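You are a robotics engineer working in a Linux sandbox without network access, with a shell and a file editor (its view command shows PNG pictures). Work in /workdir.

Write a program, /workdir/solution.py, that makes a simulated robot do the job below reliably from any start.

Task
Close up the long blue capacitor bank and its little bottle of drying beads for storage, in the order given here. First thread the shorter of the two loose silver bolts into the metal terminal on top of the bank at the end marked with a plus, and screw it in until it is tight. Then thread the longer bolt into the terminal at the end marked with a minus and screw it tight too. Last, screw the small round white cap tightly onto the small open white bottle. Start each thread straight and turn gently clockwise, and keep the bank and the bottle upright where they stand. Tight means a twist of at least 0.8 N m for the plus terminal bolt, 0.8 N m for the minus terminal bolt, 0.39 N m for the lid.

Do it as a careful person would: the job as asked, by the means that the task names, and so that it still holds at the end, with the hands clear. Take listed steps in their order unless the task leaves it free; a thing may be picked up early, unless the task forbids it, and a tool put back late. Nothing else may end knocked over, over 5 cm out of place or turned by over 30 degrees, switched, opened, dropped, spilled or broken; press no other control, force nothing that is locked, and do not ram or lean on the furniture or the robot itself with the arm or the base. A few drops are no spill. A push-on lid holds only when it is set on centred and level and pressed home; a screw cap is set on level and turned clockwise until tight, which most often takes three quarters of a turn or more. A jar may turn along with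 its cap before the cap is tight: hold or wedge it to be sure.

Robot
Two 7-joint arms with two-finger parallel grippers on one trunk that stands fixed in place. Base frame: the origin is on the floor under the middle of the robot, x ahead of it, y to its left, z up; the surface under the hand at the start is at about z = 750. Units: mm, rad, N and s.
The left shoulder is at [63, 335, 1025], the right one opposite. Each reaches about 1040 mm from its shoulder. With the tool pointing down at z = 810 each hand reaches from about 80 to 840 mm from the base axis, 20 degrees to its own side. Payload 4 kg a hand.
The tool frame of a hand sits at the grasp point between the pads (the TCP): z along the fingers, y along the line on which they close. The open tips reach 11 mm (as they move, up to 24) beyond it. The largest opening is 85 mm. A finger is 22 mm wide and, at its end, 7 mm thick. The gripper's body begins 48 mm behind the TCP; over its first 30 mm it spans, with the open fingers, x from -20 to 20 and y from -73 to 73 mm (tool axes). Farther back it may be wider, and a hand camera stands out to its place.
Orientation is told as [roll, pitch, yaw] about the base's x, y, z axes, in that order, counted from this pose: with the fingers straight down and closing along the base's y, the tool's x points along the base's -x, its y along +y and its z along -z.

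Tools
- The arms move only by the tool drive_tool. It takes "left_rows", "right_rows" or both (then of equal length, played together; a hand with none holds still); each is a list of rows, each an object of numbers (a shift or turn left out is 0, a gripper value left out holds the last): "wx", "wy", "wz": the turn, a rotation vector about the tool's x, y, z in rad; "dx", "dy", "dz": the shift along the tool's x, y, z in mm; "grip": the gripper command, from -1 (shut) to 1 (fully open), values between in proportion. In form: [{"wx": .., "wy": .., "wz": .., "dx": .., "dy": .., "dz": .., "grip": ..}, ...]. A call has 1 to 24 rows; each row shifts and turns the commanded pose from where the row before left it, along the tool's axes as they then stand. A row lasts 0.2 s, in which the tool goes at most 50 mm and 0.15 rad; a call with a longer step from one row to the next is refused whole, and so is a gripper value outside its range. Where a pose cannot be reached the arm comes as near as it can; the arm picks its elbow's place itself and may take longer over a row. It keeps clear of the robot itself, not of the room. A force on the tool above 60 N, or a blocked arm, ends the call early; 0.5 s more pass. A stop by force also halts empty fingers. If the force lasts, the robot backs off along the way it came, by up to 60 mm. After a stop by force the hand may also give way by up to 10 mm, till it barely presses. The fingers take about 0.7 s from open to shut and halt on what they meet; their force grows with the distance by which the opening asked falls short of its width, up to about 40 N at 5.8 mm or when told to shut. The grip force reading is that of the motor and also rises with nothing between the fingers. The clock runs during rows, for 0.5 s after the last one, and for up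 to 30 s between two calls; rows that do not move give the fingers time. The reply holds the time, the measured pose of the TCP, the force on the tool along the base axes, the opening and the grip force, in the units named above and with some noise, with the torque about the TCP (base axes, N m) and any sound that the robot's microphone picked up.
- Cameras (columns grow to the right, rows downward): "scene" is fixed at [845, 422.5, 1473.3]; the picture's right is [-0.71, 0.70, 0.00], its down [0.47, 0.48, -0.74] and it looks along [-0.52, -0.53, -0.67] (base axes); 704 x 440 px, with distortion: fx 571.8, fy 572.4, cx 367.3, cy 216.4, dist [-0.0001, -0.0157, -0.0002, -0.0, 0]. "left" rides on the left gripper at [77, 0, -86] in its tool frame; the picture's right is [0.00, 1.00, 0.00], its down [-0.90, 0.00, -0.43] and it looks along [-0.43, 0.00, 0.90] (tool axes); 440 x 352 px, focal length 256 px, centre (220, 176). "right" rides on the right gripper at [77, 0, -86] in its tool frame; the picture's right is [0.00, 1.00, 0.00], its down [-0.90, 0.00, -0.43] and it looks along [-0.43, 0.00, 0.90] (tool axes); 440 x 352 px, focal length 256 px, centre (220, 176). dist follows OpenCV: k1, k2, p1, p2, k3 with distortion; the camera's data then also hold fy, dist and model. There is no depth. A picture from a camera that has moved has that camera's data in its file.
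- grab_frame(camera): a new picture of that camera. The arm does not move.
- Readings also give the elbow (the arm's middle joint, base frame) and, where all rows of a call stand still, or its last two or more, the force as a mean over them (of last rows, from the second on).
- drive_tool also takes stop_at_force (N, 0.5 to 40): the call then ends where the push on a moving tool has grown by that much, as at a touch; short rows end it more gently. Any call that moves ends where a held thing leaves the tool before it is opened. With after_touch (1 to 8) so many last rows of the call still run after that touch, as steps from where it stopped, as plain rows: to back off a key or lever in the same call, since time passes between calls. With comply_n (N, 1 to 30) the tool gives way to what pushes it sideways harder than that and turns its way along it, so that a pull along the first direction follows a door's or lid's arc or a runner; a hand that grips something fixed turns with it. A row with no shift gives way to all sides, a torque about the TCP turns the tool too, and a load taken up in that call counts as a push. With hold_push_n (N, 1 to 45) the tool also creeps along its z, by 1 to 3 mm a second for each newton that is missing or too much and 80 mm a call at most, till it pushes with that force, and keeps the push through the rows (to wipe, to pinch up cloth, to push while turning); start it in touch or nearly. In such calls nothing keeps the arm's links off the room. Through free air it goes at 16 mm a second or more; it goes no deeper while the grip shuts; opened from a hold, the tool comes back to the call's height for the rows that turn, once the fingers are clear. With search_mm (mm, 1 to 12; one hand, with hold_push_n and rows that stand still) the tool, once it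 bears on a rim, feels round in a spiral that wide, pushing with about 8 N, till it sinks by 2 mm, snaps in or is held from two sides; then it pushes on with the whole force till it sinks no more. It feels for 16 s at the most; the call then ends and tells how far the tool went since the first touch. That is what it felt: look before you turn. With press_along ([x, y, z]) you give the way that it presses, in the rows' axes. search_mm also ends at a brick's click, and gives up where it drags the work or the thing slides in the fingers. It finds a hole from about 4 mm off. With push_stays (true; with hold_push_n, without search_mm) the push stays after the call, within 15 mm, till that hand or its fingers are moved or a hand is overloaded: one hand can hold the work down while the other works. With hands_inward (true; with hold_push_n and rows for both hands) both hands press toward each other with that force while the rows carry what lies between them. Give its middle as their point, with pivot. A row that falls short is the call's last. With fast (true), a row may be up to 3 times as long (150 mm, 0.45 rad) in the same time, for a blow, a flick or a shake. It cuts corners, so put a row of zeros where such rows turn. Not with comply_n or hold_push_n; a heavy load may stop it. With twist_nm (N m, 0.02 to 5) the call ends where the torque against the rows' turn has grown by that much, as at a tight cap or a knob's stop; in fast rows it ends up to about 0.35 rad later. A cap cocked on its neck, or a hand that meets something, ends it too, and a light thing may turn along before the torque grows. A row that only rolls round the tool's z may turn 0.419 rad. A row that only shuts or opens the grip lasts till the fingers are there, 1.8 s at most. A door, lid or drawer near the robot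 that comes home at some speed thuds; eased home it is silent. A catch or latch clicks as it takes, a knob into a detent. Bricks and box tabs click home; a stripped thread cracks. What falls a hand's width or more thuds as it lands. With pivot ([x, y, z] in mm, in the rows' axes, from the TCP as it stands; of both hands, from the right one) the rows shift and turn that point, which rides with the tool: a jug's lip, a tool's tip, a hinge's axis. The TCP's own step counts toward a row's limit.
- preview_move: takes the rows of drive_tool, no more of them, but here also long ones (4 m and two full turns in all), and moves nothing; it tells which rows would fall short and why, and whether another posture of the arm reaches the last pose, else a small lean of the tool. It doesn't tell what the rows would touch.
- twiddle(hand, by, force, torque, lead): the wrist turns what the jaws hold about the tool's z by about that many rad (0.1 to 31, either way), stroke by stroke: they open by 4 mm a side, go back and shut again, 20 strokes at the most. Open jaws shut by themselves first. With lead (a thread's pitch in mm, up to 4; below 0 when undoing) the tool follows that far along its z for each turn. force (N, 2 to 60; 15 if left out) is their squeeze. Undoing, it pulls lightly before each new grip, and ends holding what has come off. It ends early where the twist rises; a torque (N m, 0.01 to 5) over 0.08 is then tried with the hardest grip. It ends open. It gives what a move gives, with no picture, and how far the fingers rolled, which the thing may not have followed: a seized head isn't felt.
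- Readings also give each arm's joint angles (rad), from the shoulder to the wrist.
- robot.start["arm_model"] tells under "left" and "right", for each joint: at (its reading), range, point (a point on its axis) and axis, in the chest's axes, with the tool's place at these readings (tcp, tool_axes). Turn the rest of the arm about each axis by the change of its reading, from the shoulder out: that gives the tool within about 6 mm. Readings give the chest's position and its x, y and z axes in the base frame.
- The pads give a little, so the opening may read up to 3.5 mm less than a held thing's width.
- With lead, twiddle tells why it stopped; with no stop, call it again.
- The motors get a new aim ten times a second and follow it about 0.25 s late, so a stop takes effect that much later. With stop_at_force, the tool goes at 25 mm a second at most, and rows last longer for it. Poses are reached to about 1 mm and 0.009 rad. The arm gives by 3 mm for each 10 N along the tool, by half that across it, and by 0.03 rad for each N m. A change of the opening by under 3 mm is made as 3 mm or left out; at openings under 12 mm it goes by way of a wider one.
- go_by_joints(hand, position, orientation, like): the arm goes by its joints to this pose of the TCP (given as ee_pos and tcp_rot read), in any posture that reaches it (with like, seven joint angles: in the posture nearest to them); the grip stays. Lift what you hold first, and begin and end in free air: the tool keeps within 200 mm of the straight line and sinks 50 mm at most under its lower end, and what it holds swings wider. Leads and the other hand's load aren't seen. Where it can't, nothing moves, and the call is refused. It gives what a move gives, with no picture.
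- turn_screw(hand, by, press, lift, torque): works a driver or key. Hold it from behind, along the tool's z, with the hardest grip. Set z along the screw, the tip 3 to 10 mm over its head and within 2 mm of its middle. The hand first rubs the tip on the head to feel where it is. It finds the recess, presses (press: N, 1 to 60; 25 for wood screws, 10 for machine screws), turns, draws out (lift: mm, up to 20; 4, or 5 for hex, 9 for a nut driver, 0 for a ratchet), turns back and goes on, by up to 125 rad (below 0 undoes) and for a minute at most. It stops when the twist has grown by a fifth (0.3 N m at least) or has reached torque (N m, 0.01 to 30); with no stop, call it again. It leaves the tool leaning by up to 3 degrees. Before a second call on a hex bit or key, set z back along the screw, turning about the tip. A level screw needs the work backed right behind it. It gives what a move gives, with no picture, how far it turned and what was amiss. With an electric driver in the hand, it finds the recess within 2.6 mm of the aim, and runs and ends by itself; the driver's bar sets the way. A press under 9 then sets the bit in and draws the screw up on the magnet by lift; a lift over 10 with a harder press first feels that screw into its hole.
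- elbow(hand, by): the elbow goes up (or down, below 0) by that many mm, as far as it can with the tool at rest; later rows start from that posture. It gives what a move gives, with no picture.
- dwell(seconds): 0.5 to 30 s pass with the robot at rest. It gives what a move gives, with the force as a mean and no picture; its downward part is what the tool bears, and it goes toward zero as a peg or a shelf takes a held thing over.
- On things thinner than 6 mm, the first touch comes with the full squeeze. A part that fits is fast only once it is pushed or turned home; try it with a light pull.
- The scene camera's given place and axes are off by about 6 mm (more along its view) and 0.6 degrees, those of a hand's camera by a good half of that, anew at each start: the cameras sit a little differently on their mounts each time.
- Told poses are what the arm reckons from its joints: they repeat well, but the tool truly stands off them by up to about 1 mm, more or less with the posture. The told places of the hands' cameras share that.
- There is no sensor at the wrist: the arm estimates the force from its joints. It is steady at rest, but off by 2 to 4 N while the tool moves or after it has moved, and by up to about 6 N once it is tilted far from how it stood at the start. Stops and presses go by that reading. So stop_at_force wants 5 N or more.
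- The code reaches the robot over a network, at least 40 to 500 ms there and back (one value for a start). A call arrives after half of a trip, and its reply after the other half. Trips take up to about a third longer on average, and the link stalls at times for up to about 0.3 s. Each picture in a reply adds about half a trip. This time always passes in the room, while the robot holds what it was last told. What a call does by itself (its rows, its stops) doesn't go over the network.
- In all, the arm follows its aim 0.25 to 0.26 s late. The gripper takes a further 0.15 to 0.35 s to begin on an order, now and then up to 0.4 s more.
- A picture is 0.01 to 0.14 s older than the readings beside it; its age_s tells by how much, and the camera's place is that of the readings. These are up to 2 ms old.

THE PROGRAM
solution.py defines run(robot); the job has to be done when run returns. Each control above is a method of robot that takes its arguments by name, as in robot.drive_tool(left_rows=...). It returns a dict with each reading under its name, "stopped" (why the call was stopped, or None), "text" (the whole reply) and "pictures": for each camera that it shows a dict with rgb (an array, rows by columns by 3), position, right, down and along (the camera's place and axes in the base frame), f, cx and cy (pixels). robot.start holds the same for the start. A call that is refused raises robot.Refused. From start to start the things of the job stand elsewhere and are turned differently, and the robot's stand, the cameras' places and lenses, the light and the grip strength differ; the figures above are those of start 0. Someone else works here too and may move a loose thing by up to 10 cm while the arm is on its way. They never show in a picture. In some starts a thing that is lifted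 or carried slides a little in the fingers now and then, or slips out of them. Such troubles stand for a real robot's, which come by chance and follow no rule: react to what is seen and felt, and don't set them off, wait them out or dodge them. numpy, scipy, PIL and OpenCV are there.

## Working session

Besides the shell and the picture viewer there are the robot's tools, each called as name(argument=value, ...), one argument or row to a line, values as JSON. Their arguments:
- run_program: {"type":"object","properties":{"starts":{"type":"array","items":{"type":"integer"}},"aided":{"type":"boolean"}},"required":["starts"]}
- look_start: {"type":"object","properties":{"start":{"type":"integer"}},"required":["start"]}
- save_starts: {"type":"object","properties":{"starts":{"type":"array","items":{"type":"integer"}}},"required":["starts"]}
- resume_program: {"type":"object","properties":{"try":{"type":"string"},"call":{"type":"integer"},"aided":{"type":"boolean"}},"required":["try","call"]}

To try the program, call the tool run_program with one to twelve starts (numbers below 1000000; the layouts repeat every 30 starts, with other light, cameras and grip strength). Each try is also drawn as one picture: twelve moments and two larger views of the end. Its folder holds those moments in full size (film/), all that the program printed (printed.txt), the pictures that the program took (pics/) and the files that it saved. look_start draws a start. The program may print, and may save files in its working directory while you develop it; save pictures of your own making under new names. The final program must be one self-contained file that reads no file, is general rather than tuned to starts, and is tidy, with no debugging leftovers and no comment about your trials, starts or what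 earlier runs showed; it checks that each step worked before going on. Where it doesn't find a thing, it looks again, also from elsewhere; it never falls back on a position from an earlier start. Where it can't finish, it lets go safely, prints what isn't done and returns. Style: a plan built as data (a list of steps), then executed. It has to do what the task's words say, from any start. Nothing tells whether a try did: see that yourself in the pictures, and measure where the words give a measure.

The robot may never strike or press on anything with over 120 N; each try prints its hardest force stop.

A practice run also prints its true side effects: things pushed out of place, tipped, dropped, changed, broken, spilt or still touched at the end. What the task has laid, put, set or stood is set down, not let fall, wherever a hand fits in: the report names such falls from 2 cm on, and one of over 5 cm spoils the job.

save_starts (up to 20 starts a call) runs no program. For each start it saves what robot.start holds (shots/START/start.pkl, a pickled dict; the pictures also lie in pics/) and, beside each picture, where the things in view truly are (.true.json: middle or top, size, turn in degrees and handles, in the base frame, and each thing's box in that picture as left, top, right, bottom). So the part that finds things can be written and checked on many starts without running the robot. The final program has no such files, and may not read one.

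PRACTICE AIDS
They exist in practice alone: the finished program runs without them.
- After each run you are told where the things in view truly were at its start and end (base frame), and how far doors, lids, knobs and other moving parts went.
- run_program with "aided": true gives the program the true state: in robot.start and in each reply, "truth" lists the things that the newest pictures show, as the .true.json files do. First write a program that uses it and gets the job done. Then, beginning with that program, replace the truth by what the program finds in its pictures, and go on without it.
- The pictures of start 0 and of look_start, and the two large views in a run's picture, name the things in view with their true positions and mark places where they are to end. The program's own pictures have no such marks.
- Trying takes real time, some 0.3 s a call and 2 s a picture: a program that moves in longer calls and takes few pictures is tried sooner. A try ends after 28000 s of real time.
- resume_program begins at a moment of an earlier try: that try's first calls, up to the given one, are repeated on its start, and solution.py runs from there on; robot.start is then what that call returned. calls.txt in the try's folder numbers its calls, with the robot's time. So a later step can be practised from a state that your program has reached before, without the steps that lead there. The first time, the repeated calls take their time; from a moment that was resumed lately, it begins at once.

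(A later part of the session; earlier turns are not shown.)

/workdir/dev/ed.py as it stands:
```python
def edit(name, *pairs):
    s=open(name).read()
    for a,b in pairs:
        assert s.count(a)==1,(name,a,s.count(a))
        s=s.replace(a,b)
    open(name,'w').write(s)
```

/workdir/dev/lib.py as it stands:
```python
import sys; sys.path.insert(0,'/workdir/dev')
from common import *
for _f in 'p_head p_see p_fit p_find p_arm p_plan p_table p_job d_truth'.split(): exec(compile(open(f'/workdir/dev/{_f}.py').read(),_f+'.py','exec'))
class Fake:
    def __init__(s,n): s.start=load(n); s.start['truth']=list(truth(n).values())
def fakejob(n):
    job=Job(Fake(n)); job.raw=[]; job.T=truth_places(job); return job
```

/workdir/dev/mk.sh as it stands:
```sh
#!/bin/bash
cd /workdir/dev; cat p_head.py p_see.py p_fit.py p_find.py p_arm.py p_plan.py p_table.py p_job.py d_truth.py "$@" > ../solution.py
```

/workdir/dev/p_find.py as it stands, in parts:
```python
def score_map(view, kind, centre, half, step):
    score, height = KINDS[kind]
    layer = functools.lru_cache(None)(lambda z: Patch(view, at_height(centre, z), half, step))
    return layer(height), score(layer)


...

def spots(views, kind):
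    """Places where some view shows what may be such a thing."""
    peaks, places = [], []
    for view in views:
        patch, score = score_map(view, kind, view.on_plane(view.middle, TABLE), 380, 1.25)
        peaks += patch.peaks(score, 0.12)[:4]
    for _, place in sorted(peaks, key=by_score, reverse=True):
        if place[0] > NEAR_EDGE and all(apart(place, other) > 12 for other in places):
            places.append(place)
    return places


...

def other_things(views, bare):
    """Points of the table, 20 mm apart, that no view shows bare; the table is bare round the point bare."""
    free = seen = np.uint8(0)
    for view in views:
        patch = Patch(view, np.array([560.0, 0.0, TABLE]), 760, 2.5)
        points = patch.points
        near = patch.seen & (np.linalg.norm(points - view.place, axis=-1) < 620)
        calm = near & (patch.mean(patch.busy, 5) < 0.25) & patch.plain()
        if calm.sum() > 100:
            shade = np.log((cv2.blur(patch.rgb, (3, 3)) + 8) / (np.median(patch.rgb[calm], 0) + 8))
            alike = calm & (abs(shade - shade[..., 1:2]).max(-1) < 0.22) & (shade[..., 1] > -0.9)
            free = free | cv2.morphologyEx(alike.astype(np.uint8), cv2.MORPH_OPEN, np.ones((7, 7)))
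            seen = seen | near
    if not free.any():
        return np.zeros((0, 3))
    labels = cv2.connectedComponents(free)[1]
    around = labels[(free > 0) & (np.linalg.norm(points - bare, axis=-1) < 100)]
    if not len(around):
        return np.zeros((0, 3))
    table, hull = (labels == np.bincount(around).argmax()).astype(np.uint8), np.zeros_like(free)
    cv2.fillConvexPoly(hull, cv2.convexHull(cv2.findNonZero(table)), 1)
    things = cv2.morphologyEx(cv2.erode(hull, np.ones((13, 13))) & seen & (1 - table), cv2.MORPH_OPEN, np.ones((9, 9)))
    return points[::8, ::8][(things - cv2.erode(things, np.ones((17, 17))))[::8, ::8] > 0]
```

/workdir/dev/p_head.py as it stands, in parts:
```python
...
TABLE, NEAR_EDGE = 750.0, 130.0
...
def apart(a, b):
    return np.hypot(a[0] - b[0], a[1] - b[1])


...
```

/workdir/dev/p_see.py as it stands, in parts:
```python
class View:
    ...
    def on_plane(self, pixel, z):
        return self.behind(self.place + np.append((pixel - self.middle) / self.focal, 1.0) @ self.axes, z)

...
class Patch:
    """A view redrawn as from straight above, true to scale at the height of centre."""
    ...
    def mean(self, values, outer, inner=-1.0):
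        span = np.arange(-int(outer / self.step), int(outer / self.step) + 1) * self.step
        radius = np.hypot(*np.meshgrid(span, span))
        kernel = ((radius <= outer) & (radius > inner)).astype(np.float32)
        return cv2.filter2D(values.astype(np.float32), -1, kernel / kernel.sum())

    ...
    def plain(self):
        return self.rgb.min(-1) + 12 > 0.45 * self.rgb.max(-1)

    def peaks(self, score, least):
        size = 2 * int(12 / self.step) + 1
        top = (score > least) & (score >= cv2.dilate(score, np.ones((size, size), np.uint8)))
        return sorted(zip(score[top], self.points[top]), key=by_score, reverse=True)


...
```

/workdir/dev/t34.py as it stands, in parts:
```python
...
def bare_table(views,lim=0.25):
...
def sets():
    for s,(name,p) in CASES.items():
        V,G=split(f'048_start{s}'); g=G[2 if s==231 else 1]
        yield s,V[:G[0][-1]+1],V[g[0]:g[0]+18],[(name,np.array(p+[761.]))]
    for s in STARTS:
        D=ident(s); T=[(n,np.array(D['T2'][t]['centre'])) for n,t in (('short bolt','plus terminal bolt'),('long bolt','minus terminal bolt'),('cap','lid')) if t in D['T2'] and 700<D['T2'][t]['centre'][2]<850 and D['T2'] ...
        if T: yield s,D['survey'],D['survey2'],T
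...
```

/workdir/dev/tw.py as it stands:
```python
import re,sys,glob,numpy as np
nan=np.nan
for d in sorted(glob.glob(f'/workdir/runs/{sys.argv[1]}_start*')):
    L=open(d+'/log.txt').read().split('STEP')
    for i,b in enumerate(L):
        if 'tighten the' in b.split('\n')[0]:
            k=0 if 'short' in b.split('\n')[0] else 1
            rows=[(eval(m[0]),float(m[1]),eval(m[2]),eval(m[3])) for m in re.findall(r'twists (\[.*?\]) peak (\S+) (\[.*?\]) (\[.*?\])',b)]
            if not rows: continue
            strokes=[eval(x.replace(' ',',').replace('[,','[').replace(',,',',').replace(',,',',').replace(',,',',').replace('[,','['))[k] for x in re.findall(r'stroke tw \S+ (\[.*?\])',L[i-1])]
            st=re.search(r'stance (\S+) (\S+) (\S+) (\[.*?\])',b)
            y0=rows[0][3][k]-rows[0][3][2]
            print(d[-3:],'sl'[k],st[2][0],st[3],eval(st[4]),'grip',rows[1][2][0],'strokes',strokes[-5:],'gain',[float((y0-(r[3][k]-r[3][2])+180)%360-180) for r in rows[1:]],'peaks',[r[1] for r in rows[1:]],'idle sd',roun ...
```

```bash
cd /workdir/dev; cat p_arm.py; cat t34.py; cat e48.py
```

```text
BODY_BALLS = np.array(
    [(0, 51, -62, 17), (0, -51, -62, 17), (0, 0, -62, 20), (0, 0, -125, 42), (80, 0, -100, 24), (0, 0, -175, 46), (55, 0, -160, 30)]
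    + [(43 * np.cos(t), 43 * np.sin(t), -92, 11) for t in np.arange(12) * np.pi / 6])
JOINT_FREEDOM = np.array([1, 1, 0.1, 1, 1, 1, 1])


def off_line(points, start, end):
    """Level offset of points from the line between start and end."""
    along, offset = np.subtract(end, start)[:2], points[..., :2] - start[:2]
    return offset - np.clip(offset @ along / (along @ along + 1e-9), 0, 1)[..., None] * along


def beside(points, start, end):
    return np.linalg.norm(off_line(points, start, end), axis=-1)


def clearance(balls, posts, table=True):
    """Least gap between balls (x, y, z, radius) and upright posts and walls or the table."""
    gap = balls[..., 2] - (TABLE if table else -np.inf)
    for start, end, radius, top in posts:
        out, above = beside(balls, start, end) - radius, balls[..., 2] - top
        gap = np.minimum(gap, np.where((out > 0) & (above > 0), np.hypot(out, above), np.maximum(out, above)))
    return (gap - balls[..., 3]).min(-1)


def hand_balls(position, axes, opening):
    """Balls that fill the hand: first four for the fingers, then the body with its camera."""
    fingers = [(0, side * (opening / 2 + out), z, 11) for side in (1, -1) for out, z in [(-2, 8), (19, -23)]]
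    balls = np.r_[fingers, BODY_BALLS]
    centres = position[..., None, :] + balls[:, :3] @ np.swapaxes(axes, -1, -2)
    return np.concatenate([centres, np.broadcast_to(balls[:, 3:], centres.shape[:-1] + (1,))], -1)


def roll_pitch_yaw(axes):
    return Rotation.from_matrix(axes @ np.diag([-1.0, 1.0, -1.0])).as_euler("xyz").tolist()


def row(shift=(0, 0, 0), rotation=(0, 0, 0)):
    return dict(zip(("dx", "dy", "dz", "wx", "wy", "wz"), map(float, (*shift, *rotation))))


def grip_row(opening):
    return {"grip": float(np.clip(opening / 42.5 - 1, -1, 1))}


class Link:
    """The line to the robot, with the newest readings."""

    def __init__(self, robot):
        self.robot, self.readings = robot, robot.start

    def call(self, tool, **arguments):
        try:
            self.readings = getattr(self.robot, tool)(**arguments)
        except self.robot.Refused as reason:
            raise Setback(f"the robot refused: {reason}") from reason
        return self.readings

    def drive(self, rows, **options):
        """Play rows ({arm: rows}); tells whether the call was stopped early."""
        count = max(map(len, rows.values()))
        for first in range(0, count, 24):
            part = {f"{arm.name}_rows": (own + [{}] * (count - len(own)))[first:first + 24] for arm, own in rows.items()}
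            if self.call("drive_tool", **part, **options)["stopped"]:
                return True
        return False


class Arm:
    """One arm with its joint model, its gripper and its camera."""

    def __init__(self, link, name):
        self.link, self.name, self.camera_error, self.load = link, name, np.zeros(6), None
        start = link.robot.start
        model, chest, axes = start["arm_model"][name], np.array(start["chest position"]), np.array(start["chest axes"])
        self.rest, self.limits = np.array(model["at"]), np.array(model["range"]).T
        self.pivots, self.hinges = np.array(model["point"]) @ axes + chest, np.array(model["axis"]) @ axes
        self.rest_tcp, self.rest_axes = np.array(model["tcp"]) @ axes + chest, rigid(np.array(model["tool_axes"]) @ axes).T
        self.shoulder, self.spin = self.pivots[1], np.sign(self.hinges[6] @ self.rest_axes[:, 2])
        berth = np.array([480.0, 1.75 * self.shoulder[1], SWING_HEIGHT])
        self.berth = berth, pointing(self.facing(berth))

    def read(self, what):
        return np.array(self.link.readings[f"{self.name}_{what}"], float)

    @property
    def position(self):
        return self.read("ee_pos")

    @property
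    def axes(self):
        return Rotation.from_euler("xyz", self.read("tcp_rot")).as_matrix() @ np.diag([-1.0, 1.0, -1.0])

    @property
    def opening(self):
        return float(self.read("opening"))

    @property
    def hanging(self):
        """How far a held thing may reach below the fingertips, should it slide."""
        return self.load.hanging if self.load else 0.0

    def still_holds(self):
        return self.load is not None and self.opening > self.load.width - 5

    def check_load(self):
        if self.load and not self.still_holds():
            raise Setback(f"the {self.load.name} slipped from the fingers")

    def view(self):
        return View(self.link.robot.grab_frame(camera=self.name)["pictures"][self.name], self.camera_error)

    @property
    def angle(self):
        """The bearing of the camera's side of the hand."""
        return bearing(np.cross(self.axes[:, 1], -UP))

    def twist(self, point):
        """The clockwise torque that the hand puts on what it holds, about the upright line through point."""
        return self.read("wrist_torque")[2] + np.cross(self.position - point, self.read("contact_force"))[2] / 1000

    def facing(self, point):
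        return bearing(point - self.shoulder)

    def ease(self, position, axes):
        """Zero for a pose out of reach, else about one: less if the arm has to stretch or fold far."""
        stretch = np.linalg.norm(position - WRIST_BACK * axes[..., 2] - self.shoulder, axis=-1)
        return ramp(stretch, STRETCH[0], 300) * (stretch < STRETCH[1]) * (1 - 0.1 * ramp(stretch, 450, STRETCH[1]))

    def frames(self, joints):
        """TCP, tool axes, joint pivots and joint hinges for each row of joint angles."""
        rotation, shift, pivots, hinges = np.eye(3)[None], np.zeros((len(joints), 3)), [], []
        for pivot, hinge, angles in zip(self.pivots, self.hinges, (joints - self.rest).T):
            pivots.append(rotation @ pivot + shift)
            rotation = rotation @ turn(np.outer(angles, hinge))
            hinges.append(rotation @ hinge)
            shift = pivots[-1] - rotation @ pivot
        return rotation @ self.rest_tcp + shift, rotation @ self.rest_axes, np.stack(pivots, 1), np.stack(hinges, 1)

    def solve(self, positions, axes, joints, rounds=40):
        """Joint angles that reach the poses from the given ones, and which of them do."""
        for _ in range(rounds):
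            tcp, tool, pivots, hinges = self.frames(joints)
            error = np.c_[(positions - tcp) / 400, turn_of(axes @ np.swapaxes(tool, 1, 2))]
            moves = np.concatenate([np.cross(hinges, tcp[:, None] - pivots) / 400, hinges], -1) * JOINT_FREEDOM[:, None]
            step = (moves @ np.linalg.solve(np.swapaxes(moves, 1, 2) @ moves + 0.002 * np.eye(6), error[..., None]))[..., 0]
            step /= np.maximum(abs(step).max(1, keepdims=True) / 0.4, 1)
            joints = np.clip(joints + step * JOINT_FREEDOM, self.limits[0] + 0.04, self.limits[1] - 0.04)
        return joints, abs(error).max(1) < 0.004

    def follow(self, poses, scatter):
        """Joint angles along a series of poses, sought from a raised elbow, and which series are reached."""
        position, axes = poses[0]
        joints = scatter + [0, 0.6, 0, 1.6, 0, 0.6, 0]
        facing = self.facing(position - WRIST_BACK * axes[..., 2])
        joints[:, 0] -= self.spin * facing
        joints[:, 6] -= self.spin * wrap(bearing(np.cross(axes[..., 1], -UP)) - facing)
        series, reached = [], True
        for pose in poses:
            joints, there = self.solve(*pose, joints)
            reached = reached & there & (abs(joints - series[-1]).max(1) < 1.8 if series else True)
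            series.append(joints)
        return series, reached

    def slack(self, series):
        return np.min([np.minimum(joints - self.limits[0], self.limits[1] - joints).min(1) for joints in series], 0)

    def link_balls(self, joints):
        """Balls that fill the upper arm, the forearm and the wrist."""
        pivots = self.frames(joints)[2]
        centres = np.stack([pivots[:, i] + share * (pivots[:, j] - pivots[:, i])
                            for i, j, count in ((1, 3, 6), (3, 5, 5), (5, 6, 3)) for share in np.arange(count) / count][3:], 1)
        return np.concatenate([centres, np.full(centres.shape[:-1] + (1,), 50.0)], -1)

    def rows_to(self, position, axes, step=40.0):
        """Rows for a straight move; the wrist rolls the way that its last joint allows."""
        start, now = self.position, self.axes
        change = now.T @ axes
        roll = np.arctan2(change[1, 0] - change[0, 1], change[0, 0] + change[1, 1])
        swing = turn_of(change @ turn(-roll * UP))
        last = self.read("joint angles")[6] + self.spin * (roll - now[2, 2] * wrap(self.facing(position) - self.facing(start)))
        roll += self.spin * (wrap(last) - last)
        count = int(max(np.linalg.norm(position - start) / step, np.hypot(roll, np.linalg.norm(swing)) / 0.14)) + 1
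        path = [now @ turn(swing * i / count) @ turn(roll * UP * i / count) for i in range(count + 1)]
        return [row(a.T @ (position - start) / count, turn_of(a.T @ b)) for a, b in zip(path, path[1:])]

    def rows_about(self, point, angle, sink=0.0, step=0.14):
        """Rows that turn the tool clockwise about the upright line through point."""
        count = int(abs(angle) / step) + 1
        offset = self.position - point
        shift = turn(-angle / count * UP) @ offset - offset - sink / count * UP
        return [row(shift @ self.axes, -angle / count * UP @ self.axes)] * count

    def drive(self, rows, **options):
        return self.link.drive({self: rows}, **options)

    def turn_about(self, point, angle, sink=0.0, **options):
        """Turn clockwise about the upright line through point; gives how far the hand got."""
        before = self.angle
        self.drive(self.rows_about(point, angle, sink), **options)
        return wrap(before - self.angle - angle / 2) + angle / 2

    def move(self, position, axes=None, step=40.0, within=None, **options):
        """Go straight to a pose; with within, correct until the TCP is that near."""
        axes = self.axes if axes is None else axes
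        for _ in range(4):
            if self.drive(self.rows_to(position, axes, step) + [{}], **options):
                raise Setback(f"the {self.name} hand was {self.link.readings['stopped']}")
            miss = np.linalg.norm(self.position - position)
            if miss < (within or 4.0):
                break
        if miss > 8:
            raise OutOfReach(f"the {self.name} hand cannot reach {np.round(position)}")

    def feel_down(self, most, force=5.0):
        """Go down until the fingertips, or what they hold, meet something; tells whether they did."""
        self.check_load()
        count = min(int(most), 24)
        touched = self.drive([row(-most / count * UP @ self.axes)] * count, stop_at_force=force)
        self.check_load()
        return touched

    def touch_down(self, most):
        if not self.feel_down(most):
            raise Setback(f"the {self.name} hand met nothing on its way down")

    def rise(self, height):
        count = int(height / 10) + 1
        self.drive([row(height / count * UP @ self.axes)] * count + [{}])

    def grip(self, opening):
        self.drive([grip_row(opening), {}, {}])
        return self.opening

    def take(self, what, width, tolerance=2.5):
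        if abs(self.grip(0) - width) > tolerance:
            raise Setback(f"the {self.name} hand missed the {what}")

    def let_go(self):
        held, self.load = self.load, None
        if held or self.read("grasp_force") > 5 or self.opening < 5:
            self.grip(self.opening + 14)

    def swing_to(self, position, axes, joints):
        """Change over to a planned posture in free air; tells whether the robot did."""
        try:
            self.link.call("go_by_joints", hand=self.name, position=position.tolist(),
                           orientation=roll_pitch_yaw(axes), like=joints.tolist())
        except Setback:
            return False
        return np.linalg.norm(self.position - position) < 15

    def swing_above(self, way):
        if not self.swing_to(at_height(way.position, SWING_HEIGHT), way.axes, way.joints):
            raise OutOfReach(f"the {self.name} arm cannot take the planned posture")

    def swing_upright(self, position, axes):
        """Go to a pose in free air with the elbow raised, where all joints have room."""
        joints = self.follow([(position[None], axes[None])], np.zeros((1, 7)))[0][0][0]
        if abs(joints - self.read("joint angles")).max() < 0.9 or not self.swing_to(position, axes, joints):
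            self.move(position, axes)
from v48 import *
from ident import ident, STARTS
def bare_table(views,lim=0.25):
    free = seen = np.uint8(0)
    for view in views:
        patch = Patch(view, np.array([560.0, 0.0, TABLE]), 760, 2.5)
        points = patch.points
        near = patch.seen & (np.linalg.norm(points - view.place, axis=-1) < 620)
        calm = near & (patch.mean(patch.busy, 5) < lim) & patch.plain()
        if calm.sum() > 100:
            shade = np.log((cv2.blur(patch.rgb, (3, 3)) + 8) / (np.median(patch.rgb[calm], 0) + 8))
            alike = calm & (abs(shade - shade[..., 1:2]).max(-1) < 0.22) & (shade[..., 1] > -0.9)
            free = free | cv2.morphologyEx(alike.astype(np.uint8), cv2.MORPH_OPEN, np.ones((7, 7)))
            seen = seen | near
    return points, free, seen
def sets():
    for s,(name,p) in CASES.items():
        V,G=split(f'048_start{s}'); g=G[2 if s==231 else 1]
        yield s,V[:G[0][-1]+1],V[g[0]:g[0]+18],[(name,np.array(p+[761.]))]
    for s in STARTS:
        D=ident(s); T=[(n,np.array(D['T2'][t]['centre'])) for n,t in (('short bolt','plus terminal bolt'),('long bolt','minus terminal bolt'),('cap','lid')) if t in D['T2'] and 700<D['T2'][t]['centre'][2]<850 and D['T2'][t]['tilt']>20]
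        if T: yield s,D['survey'],D['survey2'],T
if __name__=='__main__':
    ims=[]
    for s,old,new,T in sets():
        P,f0,s0=bare_table(old); _,f1,s1=bare_table(new)
        im=np.zeros(f0.shape+(3,),np.uint8); im[(f0>0)&(f1>0)]=90; im[(f0>0)&(f1==0)&(s1>0)]=(0,255,255); im[(f0==0)&(f1>0)]=(140,60,0)
        for n,p in T: cv2.circle(im,(int((p[0]-P[0,0,0])/2.5),int((p[1]-P[0,0,1])/2.5)),22,(0,0,255),1)
        im=im[90:560,130:430].copy(); cv2.putText(im,str(s),(2,14),0,0.5,(0,255,0)); ims.append(im)
    ims=ims[:12]
    cv2.imwrite('/tmp/a.png',np.vstack([np.hstack(ims[:6]),np.hstack(ims[6:])]))

_start=Job.start_bolt; _done=set()
def _spill(self,bolt,term):
    """practice: lay the bolt down on purpose, by opening the slanted hand just over the table"""
    if bolt not in _done and bolt not in self.mounted:
        _done.add(bolt); arm=self.carrier(); rng=np.random.default_rng(int(abs(self.places['plus'][0])*10)+len(bolt))
        home=self.homes[bolt]
        for _ in range(200):
            p=home+np.r_[rng.uniform(-40,120),rng.uniform(-100,100),0]
            if clearance(np.array([[*p,75]]),self.posts(),False)>0: break
        ax=pointing(arm.facing(p)+rng.uniform(-2.5,2.5),np.arcsin(-arm.axes[2,2]))
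        ax=ax@turn(np.array([0,rng.choice([-1,1])*0.45,0]))
        with contextlib.suppress(OutOfReach): self.travel(arm,p+12*UP-ax@arm.load.centre,ax)
        arm.grip(60); arm.rise(60); arm.grip(0); say('LAID',p); tr(self,arm.name,term+' terminal bolt'); arm.check_load()
    _start(self,bolt,term)
PLAN[:]=[s._replace(action=_spill) if s.action is _start else s for s in PLAN]
```

```bash
cd /workdir/dev; cat p_see.py | sed -n 1,133p; cat v48.py; cat d_truth.py | head -70
```

```text
class View:
    """A hand camera's picture; error is that camera's mounting error in its own axes."""

    def __init__(self, picture, error=np.zeros(6)):
        self.picture = picture
        self.rgb = np.asarray(picture["rgb"], np.float32)
        axes = rigid([picture["right"], picture["down"], picture["along"]])
        self.place = np.array(picture["position"], float) + error[:3] @ axes
        self.axes = turn(error[3:]) @ axes
        self.focal, self.middle = picture["f"], np.array([picture["cx"], picture["cy"]])

    def project(self, points):
        local = (points - self.place) @ self.axes.T
        return local[..., :2] / np.maximum(local[..., 2:], 1.0) * self.focal + self.middle

    def on_plane(self, pixel, z):
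        return self.behind(self.place + np.append((pixel - self.middle) / self.focal, 1.0) @ self.axes, z)

    def behind(self, points, z):
        """Where the lines of sight through points meet the level z."""
        rays = points - self.place
        return self.place + rays * (z - self.place[2]) / rays[..., 2:]

    def sees(self, points, margin=2):
        pixels = self.project(points)
        return ((pixels > margin) & (pixels < np.array(self.rgb.shape[1::-1]) - 1 - margin)).all(-1)

    def colours(self, points):
        pixels = self.project(points).astype(np.float32)
        found = cv2.remap(self.rgb, pixels, None, cv2.INTER_CUBIC, borderMode=cv2.BORDER_REPLICATE)
        return found.clip(0, 255)

    def pixel_size(self, point):
        return np.linalg.norm(point - self.place) / self.focal


class Patch:
    """A view redrawn as from straight above, true to scale at the height of centre."""

    def __init__(self, view, centre, half, step):
        self.step = step
        span = np.arange(-round(half / step), round(half / step) + 1) * step
        self.points = np.dstack([*np.meshgrid(span, span), np.zeros((len(span),) * 2)]) + centre
        self.rgb, self.seen = view.colours(self.points), view.sees(self.points)
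        self.grey = self.rgb.mean(-1) + 4
        self.pixel = max(view.pixel_size(at_height(view.place, centre[2])), 0.8)
        tone = cv2.GaussianBlur(np.sqrt(self.rgb + 4), (0, 0), max(0.6 * self.pixel / step, 0.7))
        down, right = np.gradient(tone, step / self.pixel, axis=(0, 1))
        slope = right + 1j * down
        power, direction = (abs(slope) ** 2).sum(-1), (slope ** 2).sum(-1) * self.seen
        strongest = cv2.dilate(power, np.ones((2 * round(self.pixel / step) + 1,) * 2))
        self.edges, self.grain, self.busy = direction / (strongest + 0.04), direction / (power + 0.01), power / (power + 0.15)

    def follows(self, a, b, angle):
        t = np.linspace(0, 2 * np.pi, 256, endpoint=False)
        rim = (a * np.cos(t) + 1j * b * np.sin(t)) * np.exp(1j * angle) / self.step
        normal = np.exp(2j * (angle + np.arctan2(a * np.sin(t), b * np.cos(t))))
        half = int(a / self.step) + 1
        kernel = np.zeros((2 * half + 1,) * 2, np.complex64)
        np.add.at(kernel, (np.rint(rim.imag).astype(int) + half, np.rint(rim.real).astype(int) + half), normal / len(t))
        return sum(cv2.filter2D(part(self.edges).astype(np.float32), -1, part(kernel).copy()) for part in (np.real, np.imag))

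    def outline(self, a, b=None, angle=0.0):
        """How well an edge follows an ellipse about each point, and none runs just outside it."""
        b, gap = b or a, 2.5 * self.pixel
        return self.follows(a, b, angle) - 0.7 * self.follows(a + gap, b + gap, angle).clip(0)

    def mean(self, values, outer, inner=-1.0):
        span = np.arange(-int(outer / self.step), int(outer / self.step) + 1) * self.step
        radius = np.hypot(*np.meshgrid(span, span))
        kernel = ((radius <= outer) & (radius > inner)).astype(np.float32)
        return cv2.filter2D(values.astype(np.float32), -1, kernel / kernel.sum())

    def roughness(self, outer, inner=-1.0):
        mean = self.mean(self.grey, outer, inner)
        return np.sqrt(np.maximum(self.mean(self.grey ** 2, outer, inner) / mean ** 2 - 1, 0))

    def blue(self):
        return self.rgb[..., 2] > 1.25 * self.rgb[..., :2].max(-1) + 4

    def plain(self):
        return self.rgb.min(-1) + 12 > 0.45 * self.rgb.max(-1)

    def peaks(self, score, least):
        size = 2 * int(12 / self.step) + 1
        top = (score > least) & (score >= cv2.dilate(score, np.ones((size, size), np.uint8)))
        return sorted(zip(score[top], self.points[top]), key=by_score, reverse=True)


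def on_table(patch):
    return ramp(patch.mean(patch.plain() & (patch.grey > 0.3 * np.median(patch.grey)), 27, 18), 0.5, 0.8)


def terminal_score(layer, z=TERMINAL_Z, radius=TERMINAL_RADIUS):
    patch = layer(z)
    blue = patch.blue()
    return (patch.outline(radius) * ramp(patch.mean(blue, radius + 15, radius + 3), 0.1, 0.35)
            * ramp(patch.mean(blue, 9), 0.7, 0.3))


def bolt_score(layer):
    foot, flanges = layer(TABLE + WASHER_UP), []
    for length in BOLT_LENGTH.values():
        head = layer(TABLE + length - 6)
        flanges.append(cv2.dilate(head.outline(FLANGE_RADIUS), np.ones((3, 3))).clip(0)
                       * ramp(head.roughness(8), 0.03, 0.08) * ramp(head.mean(head.plain(), 8), 0.5, 0.8))
    return np.sqrt(foot.outline(WASHER_RADIUS).clip(0) * np.max(flanges, 0)) * on_table(foot)


def cap_score(layer, z=TABLE + CAP_HEIGHT):
    patch = layer(z)
    lighter = patch.mean(patch.grey, 12) / patch.mean(patch.grey, 21, 17)
    return (patch.outline(CAP_RADIUS) * ramp(patch.roughness(11), 0.13, 0.07) * on_table(patch)
            * patch.mean(patch.plain(), 12) * ramp(lighter, 0.85, 1.0))


def mouth_score(layer):
    patch = layer(MOUTH_Z)
    oval = np.max([patch.outline(*MOUTH_AXES, angle) for angle in np.arange(8) * np.pi / 8], 0)
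    darker = patch.mean(patch.grey, 5) / patch.mean(patch.grey, 15, 11.5)
    return (oval * ramp(darker, 0.6, 0.35) * ramp(patch.roughness(16, 12), 0.45, 0.25)
            * ramp(patch.mean(patch.plain(), 16, 11), 0.6, 0.9))


KINDS = {
    "terminal": (terminal_score, TERMINAL_Z),
    "washer": (lambda layer: terminal_score(layer, SEAT_Z + 2, WASHER_RADIUS), SEAT_Z + 2),
    "bolt": (bolt_score, TABLE + WASHER_UP),
    "cap": (cap_score, TABLE + CAP_HEIGHT),
    "bottle": (mouth_score, MOUTH_Z),
    "capped bottle": (lambda layer: cap_score(layer, CAPPED_Z), CAPPED_Z),
}
from v42 import *
CASES={230:('short bolt',[437,-111]),231:('long bolt',[315,-23]),233:('short bolt',[441,-210]),235:('short bolt',[325,-315])}
def allviews(run):
    E=cal(run); out=[]
    for j in pics(run): out.append(View(j,E['left' if 'left' in j['file'][-12:] else 'right']))
    out.sort(key=lambda v:int(re.match(r'\d+',v.picture['file'].split('/')[-1]).group()))
    return out
def split(run):
    """first survey, and the pictures of the first search after the bolt was laid"""
    V=allviews(run); high=[i for i,v in enumerate(V) if abs(v.place[2]-1160)<9]
    groups=[]
    for i in high:
        if groups and i-groups[-1][-1]<=1: groups[-1].append(i)
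        else: groups.append([i])
    return V,[g for g in groups if len(g)>=8]
if __name__=='__main__':
    rows=[]
    for s,(name,p) in CASES.items():
        V,G=split(f'048_start{s}'); p=np.array(p+[761.]); g=G[2 if s==231 else 1]; print(s,[(x[0],len(x)) for x in G])
        vs=sorted([v for v in V[g[0]:g[0]+22] if v.sees(p,20)],key=lambda v:np.linalg.norm(v.place-p))[:8]; ims=[]
        for v in vs:
            im=cv2.resize(Patch(v,p,60,0.6).rgb.astype(np.uint8),(200,200)); m=bolt_match([v],at_height(p,TABLE),BOLT_LENGTH[name],False,8)
            cv2.putText(im,f"{s} {m[0]:.2f} {np.degrees(bearing(m[2])):.0f} d{np.linalg.norm(v.place-p):.0f}",(2,12),0,0.45,(0,255,0)); ims.append(im)
        rows.append(np.hstack(ims+[ims[0]*0]*(8-len(ims))))
    cv2.imwrite('/tmp/a.png',np.vstack(rows)[...,::-1])
import pickle
LOG=open('log.txt','w') if __name__!='lib' else None
def truth_places(job):
    T={}
    for t in job.link.robot.start.get('truth',[]): T[t['name']]=t
    for o in job.raw:
        for t in o.get('truth',[]): T[t['name']]=t
    b=T['supercapacitor bank']; u=heading(np.radians(b['yaw'])); c=np.array(b['centre'])
    job.places={'plus':at_height(c-159.2*u,893),'minus':at_height(c+166.8*u,893),'short bolt':at_height(T['plus terminal bolt']['centre'],759.3),'long bolt':at_height(T['minus terminal bolt']['centre'],759.3),'cap':at_height(T['lid']['centre'],762),'bottle':at_height(T['silica gel bottle']['centre'],814)}
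    return T
def hook(job,robot):
    job.raw=[]; g=robot.grab_frame
    class P:
        def __getattr__(s,k): return getattr(robot,k)
        def grab_frame(s,camera):
            o=g(camera=camera); job.raw.append(o); return o
    job.link.robot=P()
    c=job.link.call; f=open('trace.txt','w')
    def call(tool,**k):
        o=c(tool,**k)
        for h in ('left','right'):
            if h+'_rows' in k or k.get('hand')==h:
                print(o['t'],tool[:5],h[0],len(k.get(h+'_rows',[])),o[h+'_ee_pos'],np.round(np.degrees(o[h+'_tcp_rot'])).astype(int).tolist(),np.round(o[h+'_joint angles'],1).tolist(),'el',np.round(o[h+'_elbow']).astype(int).tolist(),'F',o[h+'_contact_force'],o[h+'_opening'],(o['stopped'] or '')[:90],extra(o) or '',file=f,flush=True)
        return o
    job.link.call=call
def st(arm,tag): say(tag,arm.position,'yaw',np.degrees(arm.read('tcp_rot')),'F',arm.read('contact_force'),'T',arm.read('wrist_torque'),arm.opening,(arm.link.readings['stopped'] or '')[:20], extra(arm.link.readings))
def extra(o): return [l for l in o['text'].split('\n') if l and not l.startswith(('stops so far','left_','right_','chest','t:','left joints allow','right joints allow','stopped'))]
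def tr(job,cam,*names):
    o=job.link.robot.grab_frame(camera=cam)
    for t in o.get('truth',[]):
        if any(n in t['name'] for n in names): say('      truth',t['name'],t['centre'],t.get('yaw'),t.get('tilt'))
def verbose(job,*arms):
    c=job.link.call
    def call(tool,**k):
        o=c(tool,**k)
        for a in arms: st(a,'    . '+a.name[0])
        return o
    job.link.call=call

def say(*a):
    print(*[np.round(x, 2).tolist() if isinstance(x, np.ndarray) else round(float(x), 2) if isinstance(x, float) else x for x in a], file=LOG, flush=True)
def yaws(job, arm):
    if 'truth' not in job.link.robot.start: return np.zeros(5)
    names=['plus terminal bolt','minus terminal bolt','supercapacitor bank','lid','silica gel bottle']
    T={t['name']:t for t in job.link.robot.grab_frame(camera=arm.name).get('truth',[])}
    return np.array([T[n]['yaw'] if n in T else np.nan for n in names])

SHOTS=[]
def keep(job,arm,label,**more):
    o=job.link.robot.grab_frame(camera=arm.name); p=dict(o['pictures'][arm.name])
    p['png']=cv2.imencode('.png',np.asarray(p.pop('rgb')))[1]
    T={t['name']:t for t in o.get('truth',[])}
    SHOTS.append(dict(label=label,picture=p,error=arm.camera_error,position=arm.position,axes=arm.axes,truth=T,arm=arm.name,centre=arm.load and arm.load.centre,**more))
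    pickle.dump(SHOTS,open('data.pkl','wb'))
    return T
```

```bash
cd /workdir; ls -d tries/048* 2>/dev/null || ls | head -30; cd dev; cat sumry.sh; ./sumry.sh 048 | cut -c1-200 | head -60
```

```text
__pycache__
dev
pics
runs
shots
solution.py
start0
#!/bin/bash
cd /workdir/runs; for d in $1_start*; do echo "== $d $(grep -E "SETBACK|touch slid|bottle turned|ahead" $d/log.txt | sed -E 's/\[[^]]*\] yaw.*//' | awk '{printf "%s|", $0}' | sed -E 's/ +/ /g' | cut -c1-420) slips:$(grep -c 'left the tool' $d/trace.txt)"; done
python /workdir/dev/tw.py $1 | sed -E 's/strokes \[[^]]*\] //; s/idle.*//; s/\.0//g; s/, /,/g'
== 048_start230 SETBACK the short bolt slipped from the fingers|SETBACK the long bolt is not to be seen|SETBACK the short bolt is not to be seen|SETBACK the short bolt is not to be seen|SETBACK the sh
== 048_start231 SETBACK the right hand was stopped in row 6 (right hand): the force on the tool passed its limit at 73 N (the readings are from after the stop); the commanded pose is now the measured 
== 048_start232 SETBACK the left hand was stopped in row 4 (left hand): the force on the tool passed its limit at 84 N (the readings are from after the stop); the commanded pose is now the measured on
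== 048_start233 SETBACK the short bolt slipped from the fingers|SETBACK the short bolt is not to be seen|SETBACK the short bolt is not to be seen|SETBACK the short bolt is not to be seen|SETBACK the s
== 048_start234 SETBACK the right hand was stopped in row 6 (right hand): the force on the tool passed its limit at 84 N (the readings are from after the stop); the commanded pose is now the measured 
== 048_start235 SETBACK the short bolt slipped from the fingers|SETBACK the long bolt is not to be seen|SETBACK the right arm cannot take the planned posture| touch slid 0.0 |SETBACK the right hand wa
231 s l 6 [90,26.36,90] grip 43.7 gain [13,14] peaks [14,1.18] 
231 l l 276 [90,26.36,90] grip 43.6 gain [14,15] peaks [12,1.17] 
234 s l 336 [90,26.36,90] grip 33.4 gain [13,13] peaks [11,1.17] 
235 s l 276 [90,26.36,90] grip 40 gain [12,15,15] peaks [18,0.91,1.16] 
235 l l 336 [90,26.36,90] grip 39.6 gain [14,16,16] peaks [0.99,18,0.86] 
```

```bash
cd /workdir/dev; mkdir -p bak5; cp p_*.py bak5/; python - <<'E'
from ed import edit
edit('p_find.py',
('''def other_things(views, bare):
    """Points of the table, 20 mm apart, that no view shows bare; the table is bare round the point bare."""
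    free = seen = np.uint8(0)
    for view in views:
        patch = Patch(view, np.array([560.0, 0.0, TABLE]), 760, 2.5)
        points = patch.points
        near = patch.seen & (np.linalg.norm(points - view.place, axis=-1) < 620)
''','''def bare_table(views):
    """A patch of the table; then which of its points some view shows bare, and which are in sight at all."""
    free = seen = np.uint8(0)
    for view in views:
        patch = Patch(view, np.array([560.0, 0.0, TABLE]), 760, 2.5)
        near = patch.seen & (np.linalg.norm(patch.points - view.place, axis=-1) < 620)
'''),
('''            seen = seen | near
    if not free.any():
''','''            seen = seen | near
    return patch, free, seen


def fresh_spots(old_views, views):
    """Points of the table that were bare and are no longer; those with bare table all round come first."""
    (patch, free, seen), was_free = bare_table(views), bare_table(old_views)[1]
    fresh = patch.seen * 0 + (was_free & seen & (1 - free))
    return [point for _, point in patch.peaks(patch.mean(fresh, 16) * (0.3 + patch.mean(free + 0 * fresh, 55, 40)), 0.2)]


def other_things(views, bare):
    """Points of the table, 20 mm apart, that no view shows bare; the table is bare round the point bare."""
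    patch, free, seen = bare_table(views)
    points = patch.points
    if not free.any():
'''))
E
./mk.sh; cat > t35.py <<'E'
from v48 import *
from t34 import sets
import time
from lib import fresh_spots
for s,old,new,T in sets():
    t=time.time(); S=fresh_spots(old,new); 
    out=[]
    for n,p in T:
        d=[apart(p,q) for q in S]; i=int(np.argmin(d)) if d else -1; first=[k for k,x in enumerate(d) if x<30][:1]
        out.append((n,first,round(d[first[0]]) if first else None))
    print(s,len(S),out,round(time.time()-t,1),[q[:2].round().tolist() for q in S[:5]])
E
python t35.py 2>&1 | cut -c1-220
```

```text
230 21 [('short bolt', [0], 8)] 3.8 [[432.0, -118.0], [732.0, -100.0], [78.0, 152.0], [295.0, 290.0], [570.0, -332.0]]
231 46 [('long bolt', [0], 16)] 3.6 [[302.0, -32.0], [335.0, -690.0], [680.0, -358.0], [328.0, -5.0], [85.0, 132.0]]
233 15 [('short bolt', [0], 22)] 3.6 [[420.0, -202.0], [455.0, -218.0], [42.0, 170.0], [60.0, 442.0], [240.0, 2.0]]
235 24 [('short bolt', [0], 11)] 3.7 [[320.0, -305.0], [322.0, -330.0], [108.0, 175.0], [275.0, -680.0], [60.0, 88.0]]
150 302 [('short bolt', [0], 5), ('long bolt', [], None)] 3.6 [[412.0, -135.0], [410.0, -132.0], [620.0, -280.0], [530.0, 195.0], [-15.0, 5.0]]
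151 2878 [('cap', [0], 8)] 3.8 [[400.0, 212.0], [400.0, 215.0], [402.0, 215.0], [405.0, 215.0], [408.0, 215.0]]
153 92 [('short bolt', [14], 5), ('long bolt', [13], 2), ('cap', [0], 5)] 3.7 [[522.0, 235.0], [525.0, 235.0], [520.0, 238.0], [522.0, 238.0], [525.0, 238.0]]
157 66 [('short bolt', [62], 28)] 3.7 [[362.0, -122.0], [602.0, -230.0], [-2.0, 58.0], [122.0, 360.0], [130.0, 190.0]]
160 74 [('short bolt', [22], 7)] 3.6 [[425.0, 185.0], [428.0, 185.0], [422.0, 188.0], [425.0, 188.0], [428.0, 188.0]]
163 56 [('long bolt', [5], 27), ('cap', [0], 6)] 3.9 [[588.0, 410.0], [15.0, 52.0], [668.0, -275.0], [365.0, -232.0], [612.0, -258.0]]
168 47 [('short bolt', [0], 10), ('long bolt', [3], 16), ('cap', [2], 4)] 3.5 [[405.0, -95.0], [370.0, 352.0], [380.0, 310.0], [492.0, -155.0], [700.0, 42.0]]
172 2129 [('short bolt', [31], 11), ('long bolt', [24], 10)] 3.7 [[338.0, 150.0], [340.0, 150.0], [342.0, 150.0], [338.0, 152.0], [340.0, 152.0]]
```

```bash
cd /workdir/dev; python - <<'E'
from ed import edit
edit('p_find.py',
('''def spots(views, kind):
    """Places where some view shows what may be such a thing."""
    peaks, places = [], []
    for view in views:
        patch, score = score_map(view, kind, view.on_plane(view.middle, TABLE), 380, 1.25)
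        peaks += patch.peaks(score, 0.12)[:4]
    for _, place in sorted(peaks, key=by_score, reverse=True):
        if place[0] > NEAR_EDGE and all(apart(place, other) > 12 for other in places):
            places.append(place)
    return places
''','''def distinct(peaks, gap):
    """The places of the peaks that lie over the table, best first, without those that are near a better one."""
    places = []
    for _, place in sorted(peaks, key=by_score, reverse=True):
        if place[0] > NEAR_EDGE and all(apart(place, other) > gap for other in places):
            places.append(place)
    return places


def spots(views, kind):
    """Places where some view shows what may be such a thing."""
    maps = (score_map(view, kind, view.on_plane(view.middle, TABLE), 380, 1.25) for view in views)
    return distinct([peak for patch, score in maps for peak in patch.peaks(score, 0.12)[:4]], 12)
'''),
('''    free = seen = np.uint8(0)
    for view in views:
        patch = Patch(view, np.array([560.0, 0.0, TABLE]), 760, 2.5)
        near = patch.seen & (np.linalg.norm(patch.points - view.place, axis=-1) < 620)
        calm = near & (patch.mean(patch.busy, 5) < 0.25) & patch.plain()
''','''    free = seen = np.zeros((609, 609), np.uint8)
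    for view in views:
        patch = Patch(view, np.array([560.0, 0.0, TABLE]), 760, 2.5)
        near = patch.seen & (np.linalg.norm(patch.points - view.place, axis=-1) < 620)
        calm = near & (patch.mean(patch.busy, 5) < 0.25) & patch.plain()
'''),
('''    fresh = patch.seen * 0 + (was_free & seen & (1 - free))
    return [point for _, point in patch.peaks(patch.mean(fresh, 16) * (0.3 + patch.mean(free + 0 * fresh, 55, 40)), 0.2)]
''','''    score = patch.mean(was_free & seen & (1 - free), 20) * (0.3 + patch.mean(free, 58, 44))
    return distinct(patch.peaks(score, 0.15), 40)
'''),
('''    points = patch.points
    if not free.any():
        return np.zeros((0, 3))
    labels = cv2.connectedComponents(free)[1]
''','''    points, labels = patch.points, cv2.connectedComponents(free)[1]
'''))
E
./mk.sh; python t35.py 2>&1 | cut -c1-220
```

```text
230 14 [('short bolt', [0], 10)] 3.8 [[432.0, -120.0], [735.0, -102.0], [298.0, 288.0], [715.0, 310.0], [690.0, 380.0]]
231 11 [('long bolt', [0], 16)] 3.8 [[302.0, -32.0], [332.0, -692.0], [680.0, -355.0], [255.0, -645.0], [142.0, 342.0]]
233 7 [('short bolt', [0], 19)] 4.0 [[422.0, -205.0], [238.0, 8.0], [590.0, 8.0], [720.0, 195.0], [740.0, 85.0]]
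235 15 [('short bolt', [0], 9)] 4.1 [[320.0, -308.0], [275.0, -680.0], [142.0, 352.0], [500.0, 625.0], [630.0, 312.0]]
150 25 [('short bolt', [0], 5), ('long bolt', [], None)] 4.1 [[412.0, -135.0], [620.0, -272.0], [532.0, 192.0], [270.0, 150.0], [148.0, 228.0]]
151 32 [('cap', [0], 1)] 4.0 [[405.0, 218.0], [425.0, -228.0], [458.0, 332.0], [145.0, 140.0], [268.0, 578.0]]
153 25 [('short bolt', [2], 9), ('long bolt', [1], 17), ('cap', [0], 3)] 3.8 [[522.0, 238.0], [518.0, 18.0], [468.0, -188.0], [638.0, -362.0], [132.0, -110.0]]
157 23 [('short bolt', [], None)] 3.7 [[368.0, -122.0], [605.0, -228.0], [700.0, -225.0], [132.0, 192.0], [540.0, 518.0]]
160 25 [('short bolt', [1], 11)] 3.9 [[428.0, 190.0], [525.0, -248.0], [655.0, -390.0], [572.0, -38.0], [315.0, 515.0]]
163 24 [('long bolt', [5], 28), ('cap', [0], 6)] 3.8 [[588.0, 410.0], [665.0, -272.0], [615.0, -255.0], [362.0, -232.0], [138.0, 190.0]]
168 20 [('short bolt', [0], 12), ('long bolt', [2], 18), ('cap', [1], 4)] 3.9 [[402.0, -95.0], [385.0, 315.0], [488.0, -155.0], [700.0, 45.0], [142.0, 180.0]]
172 26 [('short bolt', [8], 9), ('long bolt', [2], 9)] 4.0 [[402.0, 250.0], [340.0, 150.0], [315.0, 15.0], [382.0, -308.0], [218.0, -258.0]]
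```

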